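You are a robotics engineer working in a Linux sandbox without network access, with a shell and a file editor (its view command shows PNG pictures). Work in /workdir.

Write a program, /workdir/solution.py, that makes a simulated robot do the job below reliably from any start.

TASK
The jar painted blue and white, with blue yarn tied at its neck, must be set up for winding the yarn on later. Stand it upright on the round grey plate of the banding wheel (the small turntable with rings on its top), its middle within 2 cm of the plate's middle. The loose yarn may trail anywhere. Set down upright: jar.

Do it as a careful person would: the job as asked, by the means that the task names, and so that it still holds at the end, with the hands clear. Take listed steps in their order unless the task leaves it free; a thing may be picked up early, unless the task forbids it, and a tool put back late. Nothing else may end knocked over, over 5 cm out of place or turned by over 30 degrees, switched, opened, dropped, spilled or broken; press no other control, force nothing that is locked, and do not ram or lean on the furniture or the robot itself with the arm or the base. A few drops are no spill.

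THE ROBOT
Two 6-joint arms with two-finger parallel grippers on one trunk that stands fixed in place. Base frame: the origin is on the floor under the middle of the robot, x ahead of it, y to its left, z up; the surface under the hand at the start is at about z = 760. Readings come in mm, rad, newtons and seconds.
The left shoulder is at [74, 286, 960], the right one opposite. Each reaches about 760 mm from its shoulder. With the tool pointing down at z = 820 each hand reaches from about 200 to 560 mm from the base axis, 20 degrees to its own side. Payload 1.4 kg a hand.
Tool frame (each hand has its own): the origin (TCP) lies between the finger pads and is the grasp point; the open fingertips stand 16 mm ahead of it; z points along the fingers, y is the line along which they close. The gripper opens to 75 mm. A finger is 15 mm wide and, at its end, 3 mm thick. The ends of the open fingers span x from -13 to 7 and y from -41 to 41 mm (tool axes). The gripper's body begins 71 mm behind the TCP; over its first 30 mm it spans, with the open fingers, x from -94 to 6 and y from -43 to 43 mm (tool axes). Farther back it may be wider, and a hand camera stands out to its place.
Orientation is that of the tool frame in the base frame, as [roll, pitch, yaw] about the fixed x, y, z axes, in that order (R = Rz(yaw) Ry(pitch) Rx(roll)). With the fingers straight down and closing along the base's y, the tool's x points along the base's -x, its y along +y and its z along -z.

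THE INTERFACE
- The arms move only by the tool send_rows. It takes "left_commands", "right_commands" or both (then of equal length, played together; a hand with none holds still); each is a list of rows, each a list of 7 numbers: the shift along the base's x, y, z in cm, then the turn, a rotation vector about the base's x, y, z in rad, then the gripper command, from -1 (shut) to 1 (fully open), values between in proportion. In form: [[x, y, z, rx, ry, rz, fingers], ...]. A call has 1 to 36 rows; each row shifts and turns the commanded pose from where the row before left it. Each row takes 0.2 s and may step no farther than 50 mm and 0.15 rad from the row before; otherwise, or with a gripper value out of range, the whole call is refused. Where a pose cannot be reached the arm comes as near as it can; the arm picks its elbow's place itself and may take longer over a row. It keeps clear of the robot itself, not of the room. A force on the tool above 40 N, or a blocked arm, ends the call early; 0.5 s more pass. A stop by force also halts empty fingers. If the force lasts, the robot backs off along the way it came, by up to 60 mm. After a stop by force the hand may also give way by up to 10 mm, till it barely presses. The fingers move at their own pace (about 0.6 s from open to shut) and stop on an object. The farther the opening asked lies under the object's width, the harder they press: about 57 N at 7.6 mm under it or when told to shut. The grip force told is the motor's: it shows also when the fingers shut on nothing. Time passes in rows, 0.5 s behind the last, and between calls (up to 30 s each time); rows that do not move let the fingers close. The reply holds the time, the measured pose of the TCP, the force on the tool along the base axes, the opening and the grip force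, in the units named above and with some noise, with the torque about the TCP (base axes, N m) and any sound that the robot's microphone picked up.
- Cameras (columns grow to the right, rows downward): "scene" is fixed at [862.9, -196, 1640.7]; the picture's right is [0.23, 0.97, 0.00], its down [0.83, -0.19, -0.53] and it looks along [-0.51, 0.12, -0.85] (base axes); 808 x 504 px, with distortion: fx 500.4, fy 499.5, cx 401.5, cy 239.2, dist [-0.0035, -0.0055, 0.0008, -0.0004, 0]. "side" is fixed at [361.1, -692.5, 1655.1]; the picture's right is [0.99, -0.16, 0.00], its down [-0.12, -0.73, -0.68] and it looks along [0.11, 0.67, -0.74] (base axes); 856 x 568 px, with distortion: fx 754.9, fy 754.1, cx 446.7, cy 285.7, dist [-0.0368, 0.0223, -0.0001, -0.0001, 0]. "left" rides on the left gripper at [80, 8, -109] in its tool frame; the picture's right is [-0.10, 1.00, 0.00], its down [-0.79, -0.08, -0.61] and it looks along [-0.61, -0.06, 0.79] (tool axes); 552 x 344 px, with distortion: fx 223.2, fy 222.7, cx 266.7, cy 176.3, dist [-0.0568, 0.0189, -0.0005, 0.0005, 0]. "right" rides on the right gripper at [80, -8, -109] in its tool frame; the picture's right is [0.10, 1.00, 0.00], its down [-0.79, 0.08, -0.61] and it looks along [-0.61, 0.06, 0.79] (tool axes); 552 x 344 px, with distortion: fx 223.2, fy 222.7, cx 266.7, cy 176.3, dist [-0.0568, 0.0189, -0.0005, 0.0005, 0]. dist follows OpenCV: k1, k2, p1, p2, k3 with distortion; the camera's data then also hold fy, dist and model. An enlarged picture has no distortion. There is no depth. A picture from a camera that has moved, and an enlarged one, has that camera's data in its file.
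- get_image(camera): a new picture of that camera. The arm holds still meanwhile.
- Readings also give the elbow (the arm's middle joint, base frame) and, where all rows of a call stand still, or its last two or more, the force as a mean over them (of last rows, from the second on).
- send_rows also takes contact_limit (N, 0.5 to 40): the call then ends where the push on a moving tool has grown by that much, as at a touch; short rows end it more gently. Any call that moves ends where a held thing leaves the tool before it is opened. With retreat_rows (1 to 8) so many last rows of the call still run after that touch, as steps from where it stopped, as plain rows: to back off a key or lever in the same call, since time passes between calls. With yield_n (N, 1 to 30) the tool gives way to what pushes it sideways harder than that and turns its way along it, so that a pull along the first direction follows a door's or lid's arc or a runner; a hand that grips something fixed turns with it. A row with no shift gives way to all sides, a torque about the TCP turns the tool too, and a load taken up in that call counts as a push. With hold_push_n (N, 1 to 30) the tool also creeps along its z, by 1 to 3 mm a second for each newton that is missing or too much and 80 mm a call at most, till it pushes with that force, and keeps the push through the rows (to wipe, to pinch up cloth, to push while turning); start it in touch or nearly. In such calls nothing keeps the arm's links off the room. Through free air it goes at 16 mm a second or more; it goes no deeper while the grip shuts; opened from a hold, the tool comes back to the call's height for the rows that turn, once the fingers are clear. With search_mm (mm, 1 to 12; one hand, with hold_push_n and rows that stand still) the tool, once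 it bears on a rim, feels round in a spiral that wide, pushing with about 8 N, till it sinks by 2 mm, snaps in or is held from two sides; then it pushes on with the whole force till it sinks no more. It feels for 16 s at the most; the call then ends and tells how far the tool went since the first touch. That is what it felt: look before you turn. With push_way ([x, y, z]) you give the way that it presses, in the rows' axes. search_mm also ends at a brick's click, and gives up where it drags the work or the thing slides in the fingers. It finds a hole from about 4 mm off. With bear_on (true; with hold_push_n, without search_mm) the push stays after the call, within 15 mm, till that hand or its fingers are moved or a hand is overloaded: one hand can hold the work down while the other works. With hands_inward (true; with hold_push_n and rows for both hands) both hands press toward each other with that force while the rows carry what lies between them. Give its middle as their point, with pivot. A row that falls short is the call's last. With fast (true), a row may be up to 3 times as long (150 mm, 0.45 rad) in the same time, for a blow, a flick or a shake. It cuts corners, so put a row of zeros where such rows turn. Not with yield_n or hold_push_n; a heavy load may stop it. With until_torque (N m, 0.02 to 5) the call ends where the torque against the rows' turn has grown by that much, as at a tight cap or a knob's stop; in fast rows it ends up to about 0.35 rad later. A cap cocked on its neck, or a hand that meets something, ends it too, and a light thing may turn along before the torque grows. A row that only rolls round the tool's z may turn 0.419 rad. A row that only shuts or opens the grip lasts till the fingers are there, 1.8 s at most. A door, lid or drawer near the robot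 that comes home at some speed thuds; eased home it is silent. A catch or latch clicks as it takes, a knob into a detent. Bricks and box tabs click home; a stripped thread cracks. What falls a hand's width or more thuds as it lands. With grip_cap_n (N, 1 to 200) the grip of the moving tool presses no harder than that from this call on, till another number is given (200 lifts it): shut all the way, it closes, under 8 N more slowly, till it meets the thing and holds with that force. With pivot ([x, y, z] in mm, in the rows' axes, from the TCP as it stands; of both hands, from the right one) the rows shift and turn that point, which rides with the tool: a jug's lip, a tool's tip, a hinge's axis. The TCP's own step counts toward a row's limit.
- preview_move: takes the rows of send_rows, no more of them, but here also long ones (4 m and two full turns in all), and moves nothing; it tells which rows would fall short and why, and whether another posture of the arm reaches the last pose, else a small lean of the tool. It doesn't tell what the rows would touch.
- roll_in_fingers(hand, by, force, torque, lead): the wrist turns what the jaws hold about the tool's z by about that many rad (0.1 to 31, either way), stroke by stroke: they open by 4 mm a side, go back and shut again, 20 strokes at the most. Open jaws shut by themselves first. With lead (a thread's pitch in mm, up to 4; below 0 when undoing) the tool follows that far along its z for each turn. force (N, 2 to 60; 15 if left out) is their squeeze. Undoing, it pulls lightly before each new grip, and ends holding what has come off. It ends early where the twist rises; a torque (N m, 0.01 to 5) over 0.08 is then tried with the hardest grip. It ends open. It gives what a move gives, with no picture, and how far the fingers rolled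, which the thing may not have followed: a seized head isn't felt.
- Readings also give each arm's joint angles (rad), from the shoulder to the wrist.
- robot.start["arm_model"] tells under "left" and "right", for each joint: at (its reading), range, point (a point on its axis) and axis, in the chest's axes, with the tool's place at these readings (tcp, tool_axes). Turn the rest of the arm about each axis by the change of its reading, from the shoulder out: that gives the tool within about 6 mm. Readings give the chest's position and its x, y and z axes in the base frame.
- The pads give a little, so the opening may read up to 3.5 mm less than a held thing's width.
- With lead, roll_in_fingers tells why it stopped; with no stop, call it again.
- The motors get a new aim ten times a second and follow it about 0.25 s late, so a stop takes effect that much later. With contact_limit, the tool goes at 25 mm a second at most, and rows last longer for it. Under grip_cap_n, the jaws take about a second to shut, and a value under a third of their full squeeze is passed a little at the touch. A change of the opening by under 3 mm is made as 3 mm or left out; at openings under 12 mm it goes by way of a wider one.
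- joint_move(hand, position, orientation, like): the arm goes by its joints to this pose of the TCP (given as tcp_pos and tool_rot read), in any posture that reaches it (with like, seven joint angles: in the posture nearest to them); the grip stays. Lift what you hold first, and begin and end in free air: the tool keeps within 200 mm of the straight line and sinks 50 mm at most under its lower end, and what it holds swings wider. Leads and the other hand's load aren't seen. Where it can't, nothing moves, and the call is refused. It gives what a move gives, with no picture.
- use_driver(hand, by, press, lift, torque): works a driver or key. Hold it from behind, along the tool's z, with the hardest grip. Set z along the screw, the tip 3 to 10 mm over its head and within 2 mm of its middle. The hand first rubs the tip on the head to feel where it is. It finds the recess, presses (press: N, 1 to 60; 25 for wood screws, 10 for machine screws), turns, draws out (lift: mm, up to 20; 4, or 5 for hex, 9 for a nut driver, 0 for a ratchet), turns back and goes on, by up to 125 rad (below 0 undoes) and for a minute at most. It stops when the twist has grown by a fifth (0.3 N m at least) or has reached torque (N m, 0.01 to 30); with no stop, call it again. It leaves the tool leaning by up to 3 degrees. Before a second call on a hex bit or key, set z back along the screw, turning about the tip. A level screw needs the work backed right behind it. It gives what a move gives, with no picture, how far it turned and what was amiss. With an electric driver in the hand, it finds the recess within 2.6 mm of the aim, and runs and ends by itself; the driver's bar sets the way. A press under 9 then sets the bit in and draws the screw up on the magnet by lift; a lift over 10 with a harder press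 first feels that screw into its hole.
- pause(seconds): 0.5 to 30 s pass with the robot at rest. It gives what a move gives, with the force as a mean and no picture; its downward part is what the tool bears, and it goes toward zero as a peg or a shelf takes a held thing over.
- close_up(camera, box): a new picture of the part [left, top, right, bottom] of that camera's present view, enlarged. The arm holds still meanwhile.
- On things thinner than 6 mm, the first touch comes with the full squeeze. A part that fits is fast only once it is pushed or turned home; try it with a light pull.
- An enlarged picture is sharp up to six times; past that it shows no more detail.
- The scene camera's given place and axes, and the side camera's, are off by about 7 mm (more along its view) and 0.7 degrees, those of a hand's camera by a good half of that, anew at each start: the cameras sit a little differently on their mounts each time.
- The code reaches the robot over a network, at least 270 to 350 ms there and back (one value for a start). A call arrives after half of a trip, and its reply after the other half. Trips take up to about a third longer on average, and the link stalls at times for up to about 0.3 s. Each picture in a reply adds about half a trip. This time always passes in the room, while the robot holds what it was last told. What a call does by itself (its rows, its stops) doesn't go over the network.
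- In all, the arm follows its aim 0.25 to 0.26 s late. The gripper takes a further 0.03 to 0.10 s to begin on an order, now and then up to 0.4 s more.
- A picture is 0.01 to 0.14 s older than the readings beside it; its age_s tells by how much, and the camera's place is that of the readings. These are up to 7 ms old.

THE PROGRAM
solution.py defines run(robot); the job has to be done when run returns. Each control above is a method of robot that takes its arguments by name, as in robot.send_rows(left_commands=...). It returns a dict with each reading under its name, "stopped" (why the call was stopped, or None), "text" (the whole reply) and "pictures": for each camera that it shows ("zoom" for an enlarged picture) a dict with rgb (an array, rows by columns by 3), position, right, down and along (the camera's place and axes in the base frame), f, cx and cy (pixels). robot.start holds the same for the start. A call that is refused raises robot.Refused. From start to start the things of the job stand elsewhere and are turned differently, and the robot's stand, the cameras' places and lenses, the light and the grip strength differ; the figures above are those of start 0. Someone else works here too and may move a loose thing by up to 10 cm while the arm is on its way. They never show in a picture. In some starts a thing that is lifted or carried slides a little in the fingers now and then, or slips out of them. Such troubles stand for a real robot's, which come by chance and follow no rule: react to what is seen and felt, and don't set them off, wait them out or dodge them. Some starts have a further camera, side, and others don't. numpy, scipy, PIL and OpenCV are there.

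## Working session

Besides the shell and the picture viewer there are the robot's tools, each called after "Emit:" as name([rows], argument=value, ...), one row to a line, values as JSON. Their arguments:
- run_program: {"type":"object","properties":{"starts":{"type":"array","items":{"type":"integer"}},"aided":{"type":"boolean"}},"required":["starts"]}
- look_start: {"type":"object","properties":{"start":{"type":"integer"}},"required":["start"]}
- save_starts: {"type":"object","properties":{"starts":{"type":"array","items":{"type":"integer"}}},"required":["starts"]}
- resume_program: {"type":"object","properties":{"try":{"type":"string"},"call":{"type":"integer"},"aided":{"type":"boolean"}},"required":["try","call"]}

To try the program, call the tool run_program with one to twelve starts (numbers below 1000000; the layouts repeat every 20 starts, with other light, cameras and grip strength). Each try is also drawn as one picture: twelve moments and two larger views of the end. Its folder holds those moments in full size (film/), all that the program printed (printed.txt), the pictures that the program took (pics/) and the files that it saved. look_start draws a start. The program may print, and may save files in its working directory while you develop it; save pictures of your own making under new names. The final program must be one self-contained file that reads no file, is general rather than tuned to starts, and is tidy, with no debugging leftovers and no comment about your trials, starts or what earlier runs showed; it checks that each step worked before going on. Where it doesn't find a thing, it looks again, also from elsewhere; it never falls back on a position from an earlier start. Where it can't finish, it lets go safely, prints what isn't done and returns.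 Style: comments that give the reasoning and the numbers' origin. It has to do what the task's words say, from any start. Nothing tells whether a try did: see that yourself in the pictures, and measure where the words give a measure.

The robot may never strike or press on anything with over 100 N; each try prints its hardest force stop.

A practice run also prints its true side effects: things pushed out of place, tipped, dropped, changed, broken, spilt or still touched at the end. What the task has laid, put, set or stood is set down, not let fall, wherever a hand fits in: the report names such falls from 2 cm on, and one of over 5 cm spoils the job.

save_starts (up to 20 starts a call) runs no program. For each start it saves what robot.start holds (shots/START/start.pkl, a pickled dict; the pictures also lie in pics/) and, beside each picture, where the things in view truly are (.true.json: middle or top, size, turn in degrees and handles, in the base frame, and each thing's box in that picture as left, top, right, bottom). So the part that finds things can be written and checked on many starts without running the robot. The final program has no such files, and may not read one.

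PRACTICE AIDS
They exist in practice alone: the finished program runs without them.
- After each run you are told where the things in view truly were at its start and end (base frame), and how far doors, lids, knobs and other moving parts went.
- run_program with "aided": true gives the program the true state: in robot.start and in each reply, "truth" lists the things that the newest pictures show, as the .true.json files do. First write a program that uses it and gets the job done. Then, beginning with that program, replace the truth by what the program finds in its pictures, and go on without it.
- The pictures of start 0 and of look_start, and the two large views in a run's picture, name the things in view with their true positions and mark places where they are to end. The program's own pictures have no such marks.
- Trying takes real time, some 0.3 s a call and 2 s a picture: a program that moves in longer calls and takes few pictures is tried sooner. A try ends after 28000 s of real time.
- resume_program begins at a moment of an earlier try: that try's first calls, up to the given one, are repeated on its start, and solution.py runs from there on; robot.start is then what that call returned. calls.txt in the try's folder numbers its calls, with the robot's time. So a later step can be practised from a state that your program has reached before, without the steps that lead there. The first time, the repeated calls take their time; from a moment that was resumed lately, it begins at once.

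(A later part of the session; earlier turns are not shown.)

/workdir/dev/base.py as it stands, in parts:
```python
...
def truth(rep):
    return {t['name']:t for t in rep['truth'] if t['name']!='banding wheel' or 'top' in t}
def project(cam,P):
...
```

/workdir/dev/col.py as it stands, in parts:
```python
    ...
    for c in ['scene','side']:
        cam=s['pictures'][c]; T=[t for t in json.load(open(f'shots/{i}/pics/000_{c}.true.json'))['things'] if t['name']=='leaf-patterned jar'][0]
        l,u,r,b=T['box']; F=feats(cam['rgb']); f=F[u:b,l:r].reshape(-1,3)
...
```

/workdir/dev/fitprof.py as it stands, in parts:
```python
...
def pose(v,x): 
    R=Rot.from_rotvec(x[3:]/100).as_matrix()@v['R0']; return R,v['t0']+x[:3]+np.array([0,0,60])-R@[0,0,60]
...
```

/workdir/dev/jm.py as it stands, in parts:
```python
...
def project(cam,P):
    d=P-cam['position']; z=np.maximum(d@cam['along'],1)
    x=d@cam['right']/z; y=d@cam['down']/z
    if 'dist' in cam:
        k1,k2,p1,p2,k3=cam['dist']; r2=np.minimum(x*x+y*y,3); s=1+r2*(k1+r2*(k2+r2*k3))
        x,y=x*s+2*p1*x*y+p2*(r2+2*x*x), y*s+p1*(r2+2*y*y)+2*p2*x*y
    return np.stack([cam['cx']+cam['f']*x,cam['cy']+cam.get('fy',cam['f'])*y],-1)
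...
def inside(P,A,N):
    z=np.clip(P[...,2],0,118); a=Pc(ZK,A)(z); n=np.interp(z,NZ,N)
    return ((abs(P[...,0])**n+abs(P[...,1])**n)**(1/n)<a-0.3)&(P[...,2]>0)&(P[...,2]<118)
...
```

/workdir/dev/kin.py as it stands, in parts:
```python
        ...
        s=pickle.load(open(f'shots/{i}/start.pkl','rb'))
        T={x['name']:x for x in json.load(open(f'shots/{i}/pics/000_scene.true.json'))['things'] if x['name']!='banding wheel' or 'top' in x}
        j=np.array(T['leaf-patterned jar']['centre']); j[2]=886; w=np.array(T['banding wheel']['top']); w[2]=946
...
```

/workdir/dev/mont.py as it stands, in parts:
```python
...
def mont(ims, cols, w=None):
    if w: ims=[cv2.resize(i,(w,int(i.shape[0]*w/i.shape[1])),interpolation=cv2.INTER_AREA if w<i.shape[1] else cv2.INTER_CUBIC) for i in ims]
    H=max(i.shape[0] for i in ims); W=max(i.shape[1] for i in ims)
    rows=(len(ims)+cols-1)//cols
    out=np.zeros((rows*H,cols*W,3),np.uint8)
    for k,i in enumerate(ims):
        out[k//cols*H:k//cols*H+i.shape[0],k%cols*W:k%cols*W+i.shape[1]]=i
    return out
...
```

View /workdir/dev/m1.png

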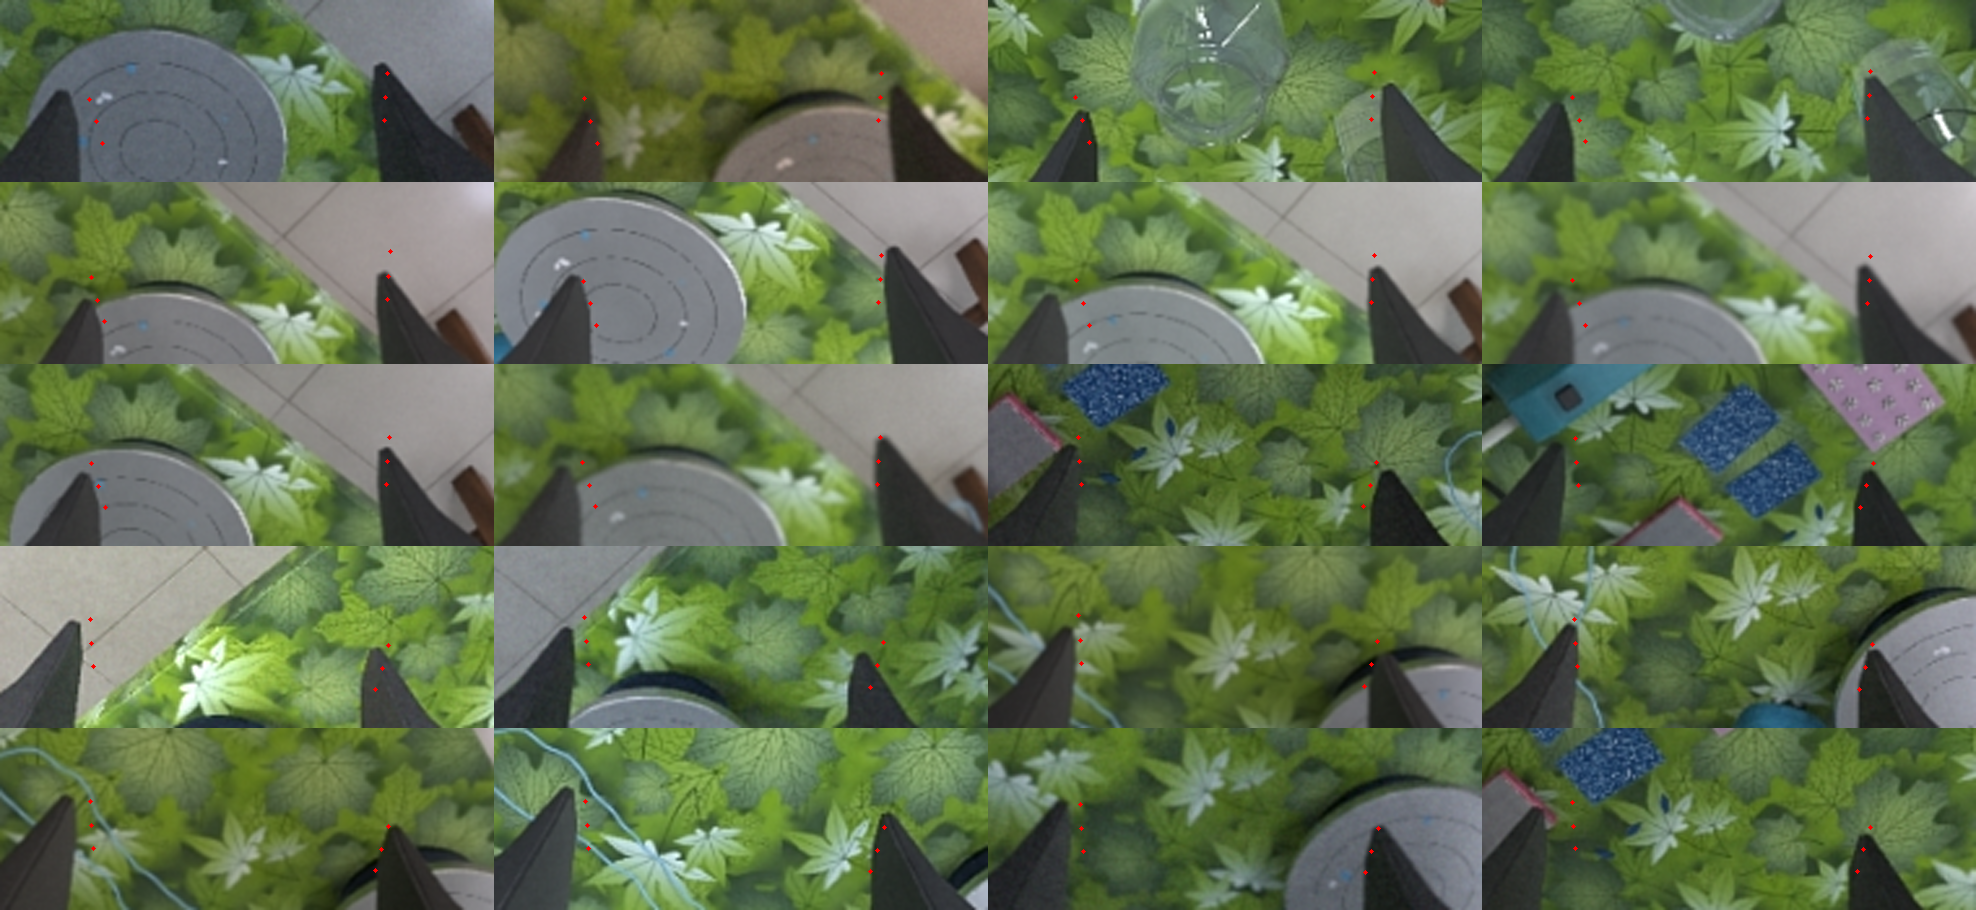

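```bash
cd /workdir; cat > dev/tips2.py <<'E'
import sys,pickle,json,numpy as np,cv2
sys.path.insert(0,'dev'); from jm import *; from mont import mont
from scipy.optimize import least_squares
np.set_printoptions(precision=2,suppress=True,linewidth=200)
# outline: pad edge (y=37.5): x as function of z ; back edge (x=6): y as function of z
ZI=np.array([16,12,6,0,-8,-16,-26.]); XI=np.array([0,-4,-8,-12,-17,-22,-28.]); ZO=np.array([15,10,0,-10,-20,-30.]); YO=np.array([40.5,42,45,49,53,58.])
def outline(S):
    zi=np.linspace(14,-24,20); zo=np.linspace(14,-28,22); P=[];D=[]
    for s in (-1,1):
        P+= [np.stack([np.interp(-zi,-ZI,S[:7]),s*37.5+0*zi,zi],-1), np.stack([6+0*zo,s*np.interp(-zo,-ZO,S[7:13]),zo],-1),np.array([[S[13],s*38.5,16],[S[13],s*39.5,16]])]
        D+= [np.tile([0,-s,0],(20,1)),np.tile([0,s,0],(22,1)),np.tile([0.6,0,0.8],(2,1))]
    return np.concatenate(P),np.concatenate(D)
V=[]
for h in ('left','right'):
  for i in range(20):
    s=pickle.load(open(f'shots/{i}/start.pkl','rb')); cam=dict(s['pictures'][h])
    R=Rot.from_euler('xyz',s[h+'_tool_rot']).as_matrix(); p=np.array(s[h+'_tcp_pos'])
    cam['position']=(cam['position']-p)@R
    for k in ('along','right','down'): cam[k]=cam[k]@R
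    I=cv2.GaussianBlur(cam['rgb'].astype(np.float32),(0,0),0.7)
    V.append(dict(cam=cam,G=I[...,1],x=np.zeros(3),n=h+str(i)))
def match(v,S,L):
    P,D=outline(S); uv=project(v['cam'],P+v['x']); t=np.gradient(uv,axis=0)
    for a in (0,20,42,44,64,86): t[a]=uv[a+1]-uv[a]
    for a in (19,41,43,63,85,87): t[a]=uv[a]-uv[a-1]
    n=np.stack([t[:,1],-t[:,0]],-1); n*=np.sign((n*(project(v['cam'],P+v['x']+D)-uv)).sum(1))[:,None]; n/=np.linalg.norm(n,axis=1)[:,None]
    s=np.arange(-L,L+.01,.1); g=lambda o:map_coordinates(v['G'],(uv[:,None]+n[:,None]*(s+o)[:,None]).transpose(2,0,1)[::-1],order=1)
    Dv=(g(1)-g(-1))/(g(1)+g(-1))*(g(-2.5)<85); j=Dv.argmax(1); ok=(Dv.max(1)>0.08)&(j>0)&(j<len(s)-1)
    v['m']=(ok,uv+n*s[j][:,None],n)
def res(v,x,S,c=0.5):
    ok,q,n=v['m']; r=((project(v['cam'],outline(S)[0]+x)-q)*n).sum(1)[ok]
    return np.r_[np.sign(r)*np.sqrt(np.log1p((r/c)**2)),x/3]
S=np.r_[XI,YO,4.5]
for L in (10,8,8,6,5,4,3,2,2,2):
    for v in V:
        match(v,S,L); v['x']=least_squares(lambda x:res(v,x,S,L/4),v['x']).x
    def f(X): return np.r_[np.concatenate([res(v,v['x']+X[14:17],X[:14],L/4) for v in V]),(X[:14]-S)/5,np.mean([v['x'] for v in V],0)*20+X[14:17]*20]
    X=least_squares(f,np.r_[S,0,0,0],max_nfev=10).x; S=X[:14]
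    for v in V: v['x']=v['x']+X[14:]
print(S); X=np.array([v['x'] for v in V]); print(X.mean(0),X.std(0),X[:20].mean(0),[v['m'][0].sum() for v in V])
ims=[]
for v in V[:4]+V[20:24]:
    im=cv2.resize(v['cam']['rgb'][115:235,145:395,::-1],None,fx=2,fy=2,interpolation=cv2.INTER_CUBIC)
    for u in (project(v['cam'],outline(S)[0]+v['x'])-[145,115]+.5)*2-.5: cv2.circle(im,tuple(np.round(u).astype(int)),1,(0,0,255),-1)
    ims.append(im)
cv2.imwrite('dev/m1.png',mont(ims,4))
E
time python3 dev/tips2.py
```

```text
[  7.66  -6.06 -11.49 -16.89 -21.95 -26.98 -33.3   39.61  40.77  42.61  44.27  47.86  52.29   4.78]
[ 0.14 -0.47 -0.02] [3.64 2.64 3.36] [-0.05 -0.45  0.08] [np.int64(84), np.int64(84), np.int64(88), np.int64(87), np.int64(80), np.int64(84), np.int64(86), np.int64(85), np.int64(86), np.int64(84), np.int64(83), np.int64(82), np.int64(87), np.int64(81), np.int64(84), np.int64(88), np.int64(85), np.int64(83), np.int64(81), np.int64(82), np.int64(86), np.int64(80), np.int64(86), np.int64(88), np.int64(85), np.int64(88), np.int64(83), np.int64(83), np.int64(84), np.int64(87), np.int64(87), np.int64(88), np.int64(82), np.int64(81), np.int64(88), np.int64(87), np.int64(85), np.int64(86), np.int64(84), np.int64(86)]
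real	0m9.417s
user	0m14.153s
sys	0m0.236s
```

View /workdir/dev/m1.png

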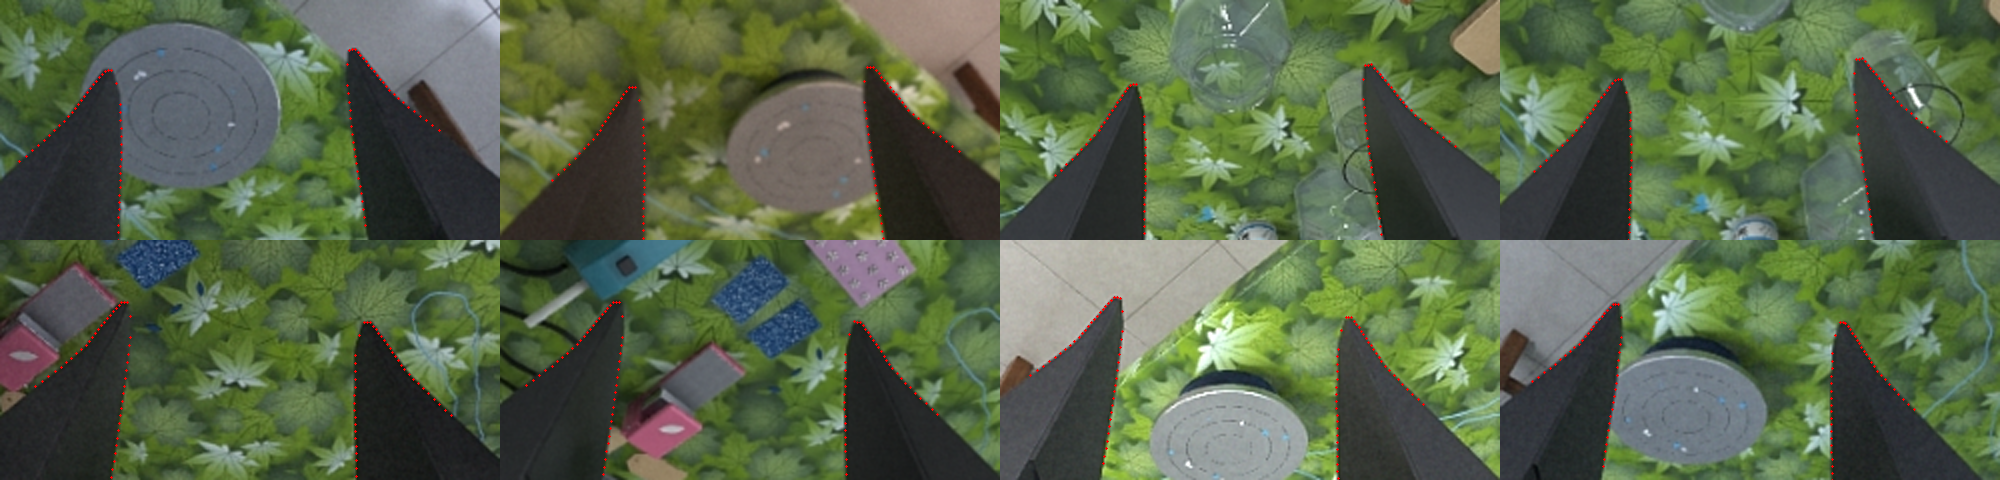

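```bash
cd /workdir; cat > dev/p1.py <<'E'
"""Stand the blue and white jar on the middle of the banding wheel.

The jar's body (81 mm) is wider than the gripper opens, so it is carried by its glass neck, with
the hand leaning forward.  Jar, plate and fingers are found by fitting their known outlines to the
pictures.  Neither the cameras' places nor the arm's readings are exact, so all that has to be
exact is measured within one picture: the neck against the fingers in the hand's camera, and the
jar's foot against the plate's rings.  Lengths are in mm, angles in rad.
"""
from dataclasses import dataclass

import cv2
import numpy as np
from scipy.ndimage import map_coordinates, uniform_filter1d
from scipy.optimize import least_squares
from scipy.spatial.transform import Rotation
from scipy.special import expit

UP = np.array([0.0, 0.0, 1.0])
DEG = np.pi / 180
TABLE_Z = 760.0                       # given with the robot

# The jar, measured by fitting outlines to enlarged pictures.  Its cross-section is the rounded
# square |x|^n + |y|^n = a^n, with a and n changing over the height above its foot.
JAR_HEIGHTS = [0, 2, 5, 12, 48, 68, 76, 84, 92, 100, 108, 113, 117, 119.5, 121]
JAR_HALF_WIDTHS = [31, 34, 37, 39.8, 40.3, 39.8, 37.6, 34.7, 32.7, 32.7, 34.5, 35.7, 35.7, 34, 30]
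JAR_POWER_HEIGHTS, JAR_POWERS = [60, 90, 118], [3.2, 3.2, 2.3]
PAINT_LINE = 60.0                     # blue below, white above
SHOULDER = 121.0                      # the paint ends here, and the clear neck begins
MOUTH_RADIUS = 26.5                   # of the dark hole in the white shoulder
JAR_TOP = 135.0
NECK_WIDTH = 61.0

# The wheel's plate, measured likewise.
PLATE_HEIGHT = 60.0
PLATE_RADIUS = 84.0
RING_RADII = (25.0, 45.0, 65.0)

# An open finger's outline in the tool frame, as the hand's camera sees it: the far edge of the
# pad as (z, x) and the edge of its back as (z, y).
PAD_EDGE = np.array([[-26, -33.3], [-16, -27], [-8, -22], [0, -16.9], [6, -11.5], [12, -6.1]])
BACK_EDGE = np.array([[-30, 52.3], [-20, 47.9], [-10, 44.3], [0, 42.6], [10, 40.8], [15, 39.6]])
FINGERTIP = np.array([4.8, 39.0, 16.0])
FULL_OPENING = 75.0


# ---------------------------------------------------------------- geometry and pictures

def unit(v):
    return v / np.linalg.norm(v, axis=-1, keepdims=True)


def turn(vector):
    return Rotation.from_rotvec(vector).as_matrix()


def level(angle):
    """Horizontal unit vectors at these headings."""
    return np.stack([np.cos(angle), np.sin(angle), np.zeros_like(angle)], -1)


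def heading(v):
    return np.arctan2(v[..., 1], v[..., 0])


def flat_distance(a, b):
    return float(np.linalg.norm((a - b)[:2]))


def grid(*axes):
    return np.stack(np.meshgrid(*axes, indexing="ij"), -1).reshape(-1, len(axes))


@dataclass
class Pose:
    """A thing's place (the jar's foot, the plate's top) and axes, with the share of its outline
    that the picture confirmed."""
    at: np.ndarray
    axes: np.ndarray
    support: float = 0.0

    def point(self, height):
        return self.at + height * self.axes[:, 2]

    @property
    def tilt(self):
        return float(np.arccos(np.clip(self.axes[2, 2], -1, 1)))


class View:
    """A picture that can be asked for its colour at points in space."""

    def __init__(self, picture, shift=0.0):
        self.picture = picture
        self.eye = np.asarray(picture["position"]) + shift
        self.axes = np.array([picture[k] for k in ("right", "down", "along")]).T
        self.rgb = cv2.GaussianBlur(picture["rgb"].astype(np.float32), (0, 0), 0.8)  # the grain

    def project(self, points):
        p = self.picture
        local = (points - self.eye) @ self.axes
        depth = np.maximum(local[..., 2], 1.0)
        x, y = local[..., 0] / depth, local[..., 1] / depth
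        k1, k2, p1, p2, k3 = p.get("dist", np.zeros(5))
        r2 = np.minimum(x * x + y * y, 2.5)      # beyond the corners the polynomial folds back
        radial = 1 + r2 * (k1 + r2 * (k2 + r2 * k3))
        u = x * radial + 2 * p1 * x * y + p2 * (r2 + 2 * x * x)
        v = y * radial + 2 * p2 * x * y + p1 * (r2 + 2 * y * y)
        return np.stack([p["cx"] + p["f"] * u, p["cy"] + p.get("fy", p["f"]) * v], -1)

    def colour(self, points):
        """Red, green and blue at the points; NaN outside the picture."""
        where = np.moveaxis(self.project(points), -1, 0)[::-1]
        return np.stack([map_coordinates(self.rgb[..., c], where, order=1, cval=np.nan)
                         for c in range(3)], -1)

    def pixel_size(self, point):
        return abs((point - self.eye) @ self.axes[:, 2]) / self.picture["f"]


def tones(rgb):
    """Log ratios, which shade and exposure hardly change: blue over green, green over red, and
    log brightness.  The first two are about (0.1, 0.15) on the white paint, (0.15, 0.7) on the
    blue paint, (-0.5, 0.2) on the cloth and (0, 0) on the plate; casts shift them by 0.07."""
    r, g, b = np.moveaxis(np.log(rgb + 8.0), -1, 0)
    return b - g, g - r, (r + g + b) / 3


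def contrast(a, b):
    """How clearly two colours differ, from 0 to 1."""
    return 1 - np.exp(-np.linalg.norm(a - b, axis=-1) / (0.1 * (a + b).mean(-1) + 10))


def mean_seen(values, least=0.3):
    """Mean over the last axis of what lies in the picture; 0 where too little does."""
    seen = np.isfinite(values)
    return np.nansum(values, -1) / np.maximum(seen.sum(-1), 1) * (seen.mean(-1) >= least)


def peaks(places, scores, count, apart):
    """The best places that lie well apart."""
    found = []
    while len(found) < count and len(scores) and scores.max() > 0:
        found.append(places[scores.argmax()])
        scores = np.where(np.linalg.norm(places - found[-1], axis=1) < apart, 0, scores)
    return found


def fit_outline(view, model, start, prior, spread, reaches):
    """Move a model from `start` till its edges lie on the picture's.

    Each edge point is searched across its edge, within a reach that shrinks from round to round.
    What the picture cannot tell is held near the pose `prior`; `spread` is how far (level, in
    height, in tilt) the thing may be expected from that.
    """
    at, axes = start.at.copy(), start.axes.copy()
    stiffness = 1 / np.array([spread[0], spread[0], spread[1], spread[2], spread[2], 1.0]) ** 2
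    support = 0.0
    for reach in reaches:
        points, tangents, outward, kinds = model.edges((view.eye - at) @ axes)
        arms = points @ axes.T
        across = unit(np.cross(tangents @ axes.T, at + arms - view.eye))
        across *= np.sign(np.sum(across * (outward @ axes.T), 1))[:, None]
        step = max(0.25, view.pixel_size(at) / 2, reach / 20)
        half = int(np.ceil(reach / step))
        band = max(3, round(model.band / step)) | 1
        offsets = step * np.arange(-half - 2 * band, half + 2 * band + 1)
        line = view.colour((at + arms)[:, None] + across[:, None] * offsets[:, None])
        seen = np.isfinite(line).all((1, 2))
        if seen.sum() < 0.25 * len(seen):
            return Pose(at, axes)
        line, arms, across, kinds = line[seen], arms[seen], across[seen], kinds[seen]
        smooth = uniform_filter1d(line, band, axis=1)

        def beside(colours, by):
            return colours[:, 2 * band + by:2 * band + by + 2 * half + 1]

        match = model.match(kinds, beside(smooth, -band), beside(line, -2), beside(line, 0),
                            beside(line, 2), beside(smooth, band))
        found = offsets[2 * band + match.argmax(1)]
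        strong = (match.max(1) > 0.25) & (abs(found) < half * step)
        slopes = np.hstack([across, np.cross(arms, across)])
        drift = np.r_[at - prior.at, Rotation.from_matrix(axes @ prior.axes.T).as_rotvec()]
        noise = max(reach / 4, view.pixel_size(at) / 2)
        change = np.zeros(6)
        for scale in (4, 2, 1, 1, 1):
            # Yarn and leaves give false edges: a point counts less the farther it is off.
            # Neighbours share their errors, so about five points count as one measurement.
            miss = found - slopes @ change
            weight = strong / (1 + (miss / (scale * noise)) ** 2) ** 2 / (5 * noise ** 2)
            change = np.linalg.solve((slopes.T * weight) @ slopes + np.diag(stiffness),
                                     (slopes.T * weight) @ found - stiffness * drift)
        at, axes = at + change[:3], turn(change[3:]) @ axes
        close = abs(found - slopes @ change) < max(0.8, view.pixel_size(at))
        support = (strong & close).sum() / max(len(found), 0.5 * len(seen))
    return Pose(at, axes, float(support))


# ---------------------------------------------------------------- the jar

class Jar:
    OUTLINE, PAINT, MOUTH = range(3)
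    band = 1.5                        # the colours on both sides of an edge are means over this

    @staticmethod
    def radius(height, angle):
        n = np.interp(height, JAR_POWER_HEIGHTS, JAR_POWERS)
        return (np.interp(height, JAR_HEIGHTS, JAR_HALF_WIDTHS)
                / (abs(np.cos(angle)) ** n + abs(np.sin(angle)) ** n) ** (1 / n))

    def surface(self, height, angle):
        return self.radius(height, angle)[..., None] * level(angle) + height[..., None] * UP

    def __init__(self):
        heights = np.r_[0, 1, 2, 3.5, np.arange(5, 117, 2.5), 117, 118.5, 120, SHOULDER]
        height, angle = np.meshgrid(heights, np.linspace(0, 2 * np.pi, 97), indexing="ij")
        self.mesh = self.surface(height, angle)
        self.normals = unit(np.cross(np.gradient(self.mesh, axis=1),
                                     np.gradient(self.mesh, axis=0)))
        self.normals[0], self.normals[-1] = -UP, UP

    def hidden(self, points, eye, along):
        """Whether the sight line through each point meets the jar at these distances."""
        p = points[:, None] + unit(eye - points)[:, None] * along[:, None]
        within = np.hypot(p[..., 0], p[..., 1]) < self.radius(p[..., 2], heading(p)) - 0.5
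        return (within & (p[..., 2] > 0.5) & (p[..., 2] < SHOULDER - 0.5)).any(1)

    def edges(self, eye):
        """Points, tangents, outward directions and kinds of the edges that show from `eye`."""
        facing = np.sum((eye - self.mesh) * self.normals, -1)
        both = np.concatenate([self.mesh, self.normals], -1)
        grazed = []
        for a, b in ((np.s_[:, :-1], np.s_[:, 1:]), (np.s_[:-1], np.s_[1:])):
            flips = facing[a] * facing[b] < 0
            share = (facing[a][flips] / (facing[a][flips] - facing[b][flips]))[:, None]
            grazed.append((1 - share) * both[a][flips] + share * both[b][flips])
        rim, normals = np.hsplit(np.concatenate(grazed), 2)
        # Through the neck and its yarn the shoulder's far edge doesn't show clearly.
        keep = ~self.hidden(rim, eye, np.arange(-130, 131, 6.0)) & (rim[:, 2] < SHOULDER - 4)
        rim, normals = rim[keep], normals[keep]

        angle = np.linspace(0, 2 * np.pi, 96, endpoint=False)
        paint = self.surface(np.full_like(angle, PAINT_LINE), angle)
        along_paint = np.roll(paint, -1, 0) - np.roll(paint, 1, 0)
        shown = np.sum(unit(np.cross(along_paint, UP)) * unit(eye - paint), 1) > 0.12
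        paint, along_paint = paint[shown], along_paint[shown]

        # The mouth shows as a dark ellipse only from above.
        radial = level(angle[::2] if unit(eye - SHOULDER * UP)[2] > 0.15 else angle[:0])
        mouth = MOUTH_RADIUS * radial + (SHOULDER - 0.5) * UP
        return (np.concatenate([rim, paint, mouth]),
                np.concatenate([np.cross(normals, eye - rim), along_paint, np.cross(UP, radial)]),
                np.concatenate([normals, np.tile(UP, (len(paint), 1)), radial]),
                np.repeat([self.OUTLINE, self.PAINT, self.MOUTH],
                          [len(rim), len(paint), len(mouth)]))

    def match(self, kinds, inside, just_in, _, just_out, outside):
        """How well each place on the search lines looks like its kind of edge.  The broad colours
        choose the edge, the sharp change between them places it."""
        blue_in, teal_in, light_in = tones(inside)
        blue_out, teal_out, light_out = tones(outside)
        # The jar is bluer than all that lies behind it, even a grey wall.
        outline = (expit((blue_in + 0.02) / 0.03) * expit((blue_in - blue_out - 0.03) / 0.02)
                   * expit((0.1 - blue_out) / 0.03))
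        paint = (expit((teal_in - teal_out - 0.15) / 0.04) * expit(blue_out / 0.03)
                 * expit((light_out - light_in) / 0.05))
        mouth = (expit((light_out - light_in - 0.1) / 0.05) * expit((blue_out + 0.03) / 0.03)
                 * expit((blue_in + 0.1) / 0.03))
        return np.choose(kinds[:, None], [outline, paint, mouth]) * contrast(just_in, just_out)

    @staticmethod
    def likeness(view, feet):
        """For a jar standing at each place: is there blue paint below, bluish white above, a
        darker mouth, and no more jar to its sides?"""
        toward = heading(view.eye - feet)[:, None]

        def sample(radius, heights, angles):
            height, angle = grid(heights, angles).T
            return tones(view.colour(feet[:, None] + radius * level(toward + angle * DEG)
                                     + height[:, None] * UP))

        blue, teal, _ = sample(40, [15, 32, 50], [-50, -25, 0, 25, 50])
        foot = expit((teal - 0.35) / 0.06) * expit(blue / 0.04) * expit((0.42 - blue) / 0.04)
        blue, teal, light = sample(35, [72, 86, 100, 114], [-60, -30, 0, 30, 60])
        body = expit((blue - 0.01) / 0.03) * expit((0.4 - teal) / 0.08)
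        blue, _, dark = sample(12, [SHOULDER], [0, 90, 180, 270])
        mouth = expit((blue + 0.05) / 0.04) * expit((mean_seen(light)[:, None] - dark) / 0.15)
        blue, teal, _ = sample(56, [15, 45, 80, 115], [-90, 90])
        beside = 1 - expit((blue - 0.03) / 0.03) * expit((teal - 0.08) / 0.04)
        return ((mean_seen(foot) + 0.15) * mean_seen(body) * (mean_seen(mouth) + 0.5)
                * (mean_seen(beside) + 0.2))

    def find(self, view, feet, spread, tries=3):
        """The best fit of a standing jar near any of these places."""
        blue, _, _ = tones(view.colour(feet + 90 * UP))
        feet = feet[blue > -0.1]
        best = Pose(np.zeros(3), np.eye(3))
        for foot in peaks(feet, self.likeness(view, feet), tries, 50):
            for yaw in np.array([0, 30, 60]) * DEG:      # the body repeats every 90 degrees
                guess = Pose(foot, turn(yaw * UP))
                prior = Pose(np.r_[foot[:2], np.median(feet[:, 2])], guess.axes)
                fit = fit_outline(view, self, guess, prior, spread, (14, 10, 7, 5, 4, 3, 3))
                best = max(best, fit, key=lambda pose: pose.support)
        return best


# ---------------------------------------------------------------- the plate

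class Plate:
    RING, RIM = range(2)
    band = 1.5

    def edges(self, _):
        radial = level(np.linspace(0, 2 * np.pi, 60, endpoint=False))
        radii = np.repeat([*RING_RADII, PLATE_RADIUS], len(radial))
        radial = np.tile(radial, (len(RING_RADII) + 1, 1))
        return (radii[:, None] * radial, np.cross(UP, radial), radial,
                np.where(radii < PLATE_RADIUS, self.RING, self.RIM))

    @staticmethod
    def grey(rgb):
        """The metal mirrors the lamps, so it may be anything from mid grey to pure white."""
        blue, teal, light = tones(rgb)
        return (expit((0.17 - abs(blue)) / 0.025) * expit((0.15 - abs(teal)) / 0.025)
                * expit((light - 4.2) / 0.1))

    def match(self, kinds, inside, just_in, middle, just_out, outside):
        darker = np.minimum(inside.mean(-1), outside.mean(-1)) / (middle.mean(-1) + 1) - 1
        ring = np.tanh(darker / 0.06) * self.grey(inside) * self.grey(outside)
        rim = self.grey(inside) * contrast(just_in, just_out) * contrast(inside, outside)
        return np.choose(kinds[:, None], [ring, rim])

    def likeness(self, view, tops):
        """For a plate at each place: is it grey within its rim, and different beyond?"""
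        radial = level(np.linspace(0, 2 * np.pi, 20, endpoint=False))
        within, inner, outer = (view.colour(tops[:, None] + radius * radial)
                                for radius in (55, PLATE_RADIUS - 8, PLATE_RADIUS + 8))
        return mean_seen(self.grey(within) * self.grey(inner) * contrast(inner, outer), 0.5)

    def find(self, view, tops, spread, tries=3):
        """The best fit of the plate near any of these places."""
        cross = 55 * level(np.arange(4) * np.pi / 2)
        tops = tops[mean_seen(self.grey(view.colour(tops[:, None] + cross))) > 0.3]
        best = Pose(np.zeros(3), np.eye(3))
        for top in peaks(tops, self.likeness(view, tops), tries, 40):
            prior = Pose(np.r_[top[:2], np.median(tops[:, 2])], np.eye(3))
            fit = fit_outline(view, self, Pose(top, np.eye(3)), prior, spread, (9, 7, 5, 4, 3))
            best = max(best, fit, key=lambda pose: pose.support)
        return best


JAR, PLATE = Jar(), Plate()


# ---------------------------------------------------------------- the hand camera's mount

def mount_error(view, tcp, axes):
    """How far the hand's camera sits from its given place, in tool axes, and how clear the fit is.

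    The error is some 4 mm, too much for a neck that is 14 mm high.  The open fingers are always
    in view, so their outline is shifted till it parts dark finger from lighter ground best.
    """
    def finger_edge(grow):
        z = np.linspace(-22, 11, 14)
        pad = np.c_[np.interp(z, *PAD_EDGE.T), np.full_like(z, FULL_OPENING / 2 - grow), z]
        back = np.c_[np.full_like(z, 6.0), np.interp(z, *BACK_EDGE.T) + grow, z]
        tip = FINGERTIP + grow * np.array([0.6, 0, 0.8]) + np.outer([-0.5, 0, 0.5], [0, 1, 0])
        one = np.concatenate([pad, back, tip])
        return np.concatenate([one, one * [1, -1, 1]])

    error, clarity = np.zeros(3), 0.0
    for step in (1.5, 0.6, 0.2):
        errors = error + step * grid(*[np.arange(-8, 9)] * 3)
        inner, outer = (view.colour(tcp + (finger_edge(grow) - errors[:, None]) @ axes.T)[..., 1]
                        for grow in np.array([-1, 1]) * max(step, 0.7))
        scores = mean_seen(np.tanh(4 * (outer - inner) / (outer + inner + 10)))
        error, clarity = errors[scores.argmax()], scores.max()
    return error, float(clarity)
E
cat > dev/t1.py <<'E'
import sys,pickle,json,time,os,numpy as np
sys.path.insert(0,'dev'); from p1 import *
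np.set_printoptions(precision=1,suppress=True,linewidth=200)
ids=[int(a) for a in sys.argv[1:]] or range(20)
for i in ids:
    s=pickle.load(open(f'shots/{i}/start.pkl','rb')); row=[]
    T=json.load(open(f'shots/{i}/pics/000_scene.true.json'))['things']
    J=[t for t in T if t['name']=='leaf-patterned jar'][0]; W=[t for t in T if t['name']=='banding wheel' and 'top' in t][0]
    t0=time.time()
    for c in ('scene','side'):
        if c not in s['pictures']: continue
        v=View(s['pictures'][c])
        j=JAR.find(v,grid(np.arange(200,1000,6.),np.arange(-600,600,6.),[760.]),(50,7,1*DEG))
        p=PLATE.find(v,grid(np.arange(200,900,6.),np.arange(-500,500,6.),[820.]),(50,7,.7*DEG))
        ej=j.at-[*J['centre'][:2],760]; ep=p.at-W['top']
        row.append(f"J{ej} {j.support:.2f} t{j.tilt/DEG:.1f} y{(heading(j.axes[:,0])/DEG-J['yaw']+45)%90-45:.0f} P{ep} {p.support:.2f}")
    for h in ('left','right'):
        e,c=mount_error(View(s['pictures'][h]),np.array(s[h+'_tcp_pos']),Rotation.from_euler('xyz',s[h+'_tool_rot']).as_matrix()); row.append(f'{e} {c:.2f}')
    print(i,*row,f'{time.time()-t0:.1f}s',sep=' | ')
E
python3 dev/t1.py
```

```text
0 | J[ 5.5 -5.   6.8] 0.99 t0.2 y-2 P[ 9.4  0.6 11.5] 0.57 | J[ 5.4 -2.   0.3] 0.90 t0.1 y-0 P[ 6.4 -1.3  4.3] 0.86 | [-5.1  3.9  0.6] 0.76 | [-1.1 -0.6  2.4] 0.78 | 1.6s
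1 | J[-15.4  -0.8   1.5] 0.85 t0.4 y0 P[-14.8  -0.9   7.8] 0.70 | J[8.2 6.8 1.1] 0.85 t0.4 y0 P[8.6 3.7 1.2] 0.91 | [ 1.7 -1.9  0.9] 0.67 | [0.  2.8 0.2] 0.71 | 1.4s
2 | J[ 7.7  2.3 -0.4] 0.85 t0.5 y1 P[5.6 5.8 9. ] 0.25 | J[-11.2  10.9   4.4] 0.82 t0.9 y-0 P[-7.8  5.8 10.9] 0.97 | [ 2.5 -2.4 -1.3] 0.78 | [ 1.5  3.4 -4.1] 0.77 | 1.5s
3 | J[ 3.6 13.9  1.7] 0.91 t0.3 y1 P[ 4.3 10.6  6. ] 0.98 | J[ 1.5 -9.  -4.2] 0.87 t0.2 y-1 P[ 2.8 -7.7  3.5] 0.41 | [-1.1  1.9  0.9] 0.70 | [ 5.8  4.7 -6.7] 0.80 | 1.4s
4 | J[ 7.5  3.7 -3. ] 0.88 t0.3 y-2 P[9.9 4.9 1.4] 0.93 | J[ 0.1 -8.4 -3.9] 0.89 t0.1 y-1 P[ 0.7 -9.7  0.7] 0.68 | [ 6.8  1.9 -3.5] 0.69 | [-0.4  0.2  3.2] 0.73 | 1.5s
5 | J[1.3 0.  1.7] 0.70 t0.4 y-1 P[ 1.2 -0.9  6.8] 0.90 | J[-2.8  3.   1.1] 0.84 t0.5 y-2 P[-0.7  3.4  3.9] 0.59 | [-4.5 -0.4  1.3] 0.78 | [ 1.5 -0.2 -3. ] 0.80 | 1.5s
6 | J[-3.7 -2.9  1.2] 0.87 t0.1 y1 P[-3.5 -5.7  4.5] 0.86 | J[-13.2  -1.5  -3.5] 0.80 t0.2 y3 P[-12.2  -4.5   1.4] 0.83 | [-3.   2.8  7.7] 0.72 | [-5.2  2.8  4.7] 0.69 | 1.5s
7 | J[ 2.5  0.5 -6. ] 0.91 t0.5 y2 P[ 5.1  1.1 -1.5] 0.89 | J[-0.8 -4.7 -3. ] 0.85 t0.2 y0 P[ 0.9 -5.3  0.5] 0.83 | [ 1.5  2.8 -0.2] 0.67 | [-5.8  1.9  0.1] 0.71 | 1.5s
8 | J[-10.6 -13.   -3.5] 0.87 t0.6 y-1 P[ -9. -11.   1.] 0.87 | J[-3.2 -4.3 -6.2] 0.89 t0.1 y-1 P[-3.6 -4.6 -4.3] 0.91 | [ 2.7  2.1 -3.3] 0.76 | [-3.2  2.1  1.2] 0.75 | 1.5s
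9 | J[-6.1  3.  -8.4] 0.89 t0.5 y-1 P[-5.6  0.2 -7.4] 0.88 | J[ 4.2 -1.3  0.6] 0.90 t0.2 y-0 P[ 1.9 -2.1  2.4] 0.93 | [-3.2  1.7  3. ] 0.66 | [-3.4  4.7  6.4] 0.79 | 1.2s
10 | J[ 8.3 -6.2 -4.1] 0.66 t0.4 y-6 P[ 7.4 -7.7 -2.1] 0.86 | J[15.9  5.9 -5.4] 0.83 t0.9 y-2 P[15.3  4.7 -5. ] 0.88 | [-0.5 -4.1  3.1] 0.79 | [ 6.8 -1.7 -4.8] 0.78 | 1.5s
11 | J[  5.7  -2.9 -10.7] 0.82 t0.4 y-0 P[ 9.1 -4.2 -7.8] 0.67 | J[-5.4 -2.3 -1.1] 0.93 t0.2 y2 P[-3.4 -1.6  2.2] 0.89 | [ 4.3  1.7 -1.1] 0.68 | [-6.9  1.7  1.6] 0.76 | 1.4s
12 | J[-3.  -9.4 -3.1] 0.81 t0.3 y-1 P[ -1.1 -10.3   1.5] 0.78 | J[ 0.7 -1.5  1.4] 0.75 t0.3 y1 P[ 0.7 -1.   6.2] 0.92 | [ 2.4 -4.7  3.5] 0.69 | [ 2.8  0.6 -4.4] 0.64 | 1.5s
13 | J[8.  5.1 2. ] 0.66 t0.4 y-3 P[10.5  4.6  8.8] 0.89 | J[-5.1  0.1 -1.3] 0.85 t0.1 y-0 P[-3.6 -2.6 -0.9] 0.88 | [0.7 0.7 0.3] 0.73 | [ 2.8 -0.2  0.4] 0.73 | 1.4s
14 | J[ 8.4 11.9 -5.7] 0.69 t0.4 y4 P[ 5.1 13.2 -7.3] 0.90 | J[ 4.4 -6.9 -0.6] 0.91 t0.1 y1 P[ 2.  -8.5 -0.4] 0.72 | [ 4.1  0.6 -4.5] 0.75 | [-8.6  0.6  3.9] 0.80 | 1.1s
15 | J[-1.5 -0.1 -3.7] 0.80 t0.4 y0 P[-1.6 -0.4  0.1] 0.94 | J[ 0.2 -4.6 -6.2] 0.84 t0.3 y2 P[-0.3 -3.6 -3.4] 0.87 | [0.2 0.  2.4] 0.82 | [-1.1  0.6  5. ] 0.72 | 1.2s
16 | J[ 0.1  3.3 -3.9] 0.80 t1.0 y-2 P[-0.1  4.5 -4.3] 0.90 | J[ 8.8 -9.7 -2.3] 0.83 t1.1 y-0 P[ 5.1 -7.   3.9] 0.88 | [-1.3  1.3 -4.9] 0.70 | [-1.3  0.2  2.4] 0.68 | 1.4s
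17 | J[  7.  -12.   -4.5] 0.84 t0.8 y-0 P[  6.9 -10.   -6.2] 0.95 | J[  6.8 -12.2  -0.7] 0.72 t0.4 y0 P[  6.7 -11.7   2.4] 0.90 | [-3.2 -2.8 -3.9] 0.77 | [ 3.9 -5.8  5.5] 0.75 | 1.4s
18 | J[ 5.4 -4.9 -1.9] 0.79 t0.5 y-1 P[ 5.7 -4.4 -4.4] 0.79 | J[-4.  12.2 -1.5] 0.88 t0.1 y1 P[-2.6 15.   1.2] 0.80 | [-3.2 -0.9  2.1] 0.72 | [ 3.4 -2.1 -4.2] 0.76 | 1.3s
19 | J[-3.  -5.1 -7.5] 0.73 t0.7 y1 P[-2.7 -6.6 -7.2] 0.88 | J[-11.5  -8.6  -4.1] 0.85 t0.3 y1 P[-10.6  -7.9   2.3] 0.60 | [-1.3  5.1 -0.4] 0.71 | [ 0.2 -4.9  1.2] 0.76 | 1.2s
```

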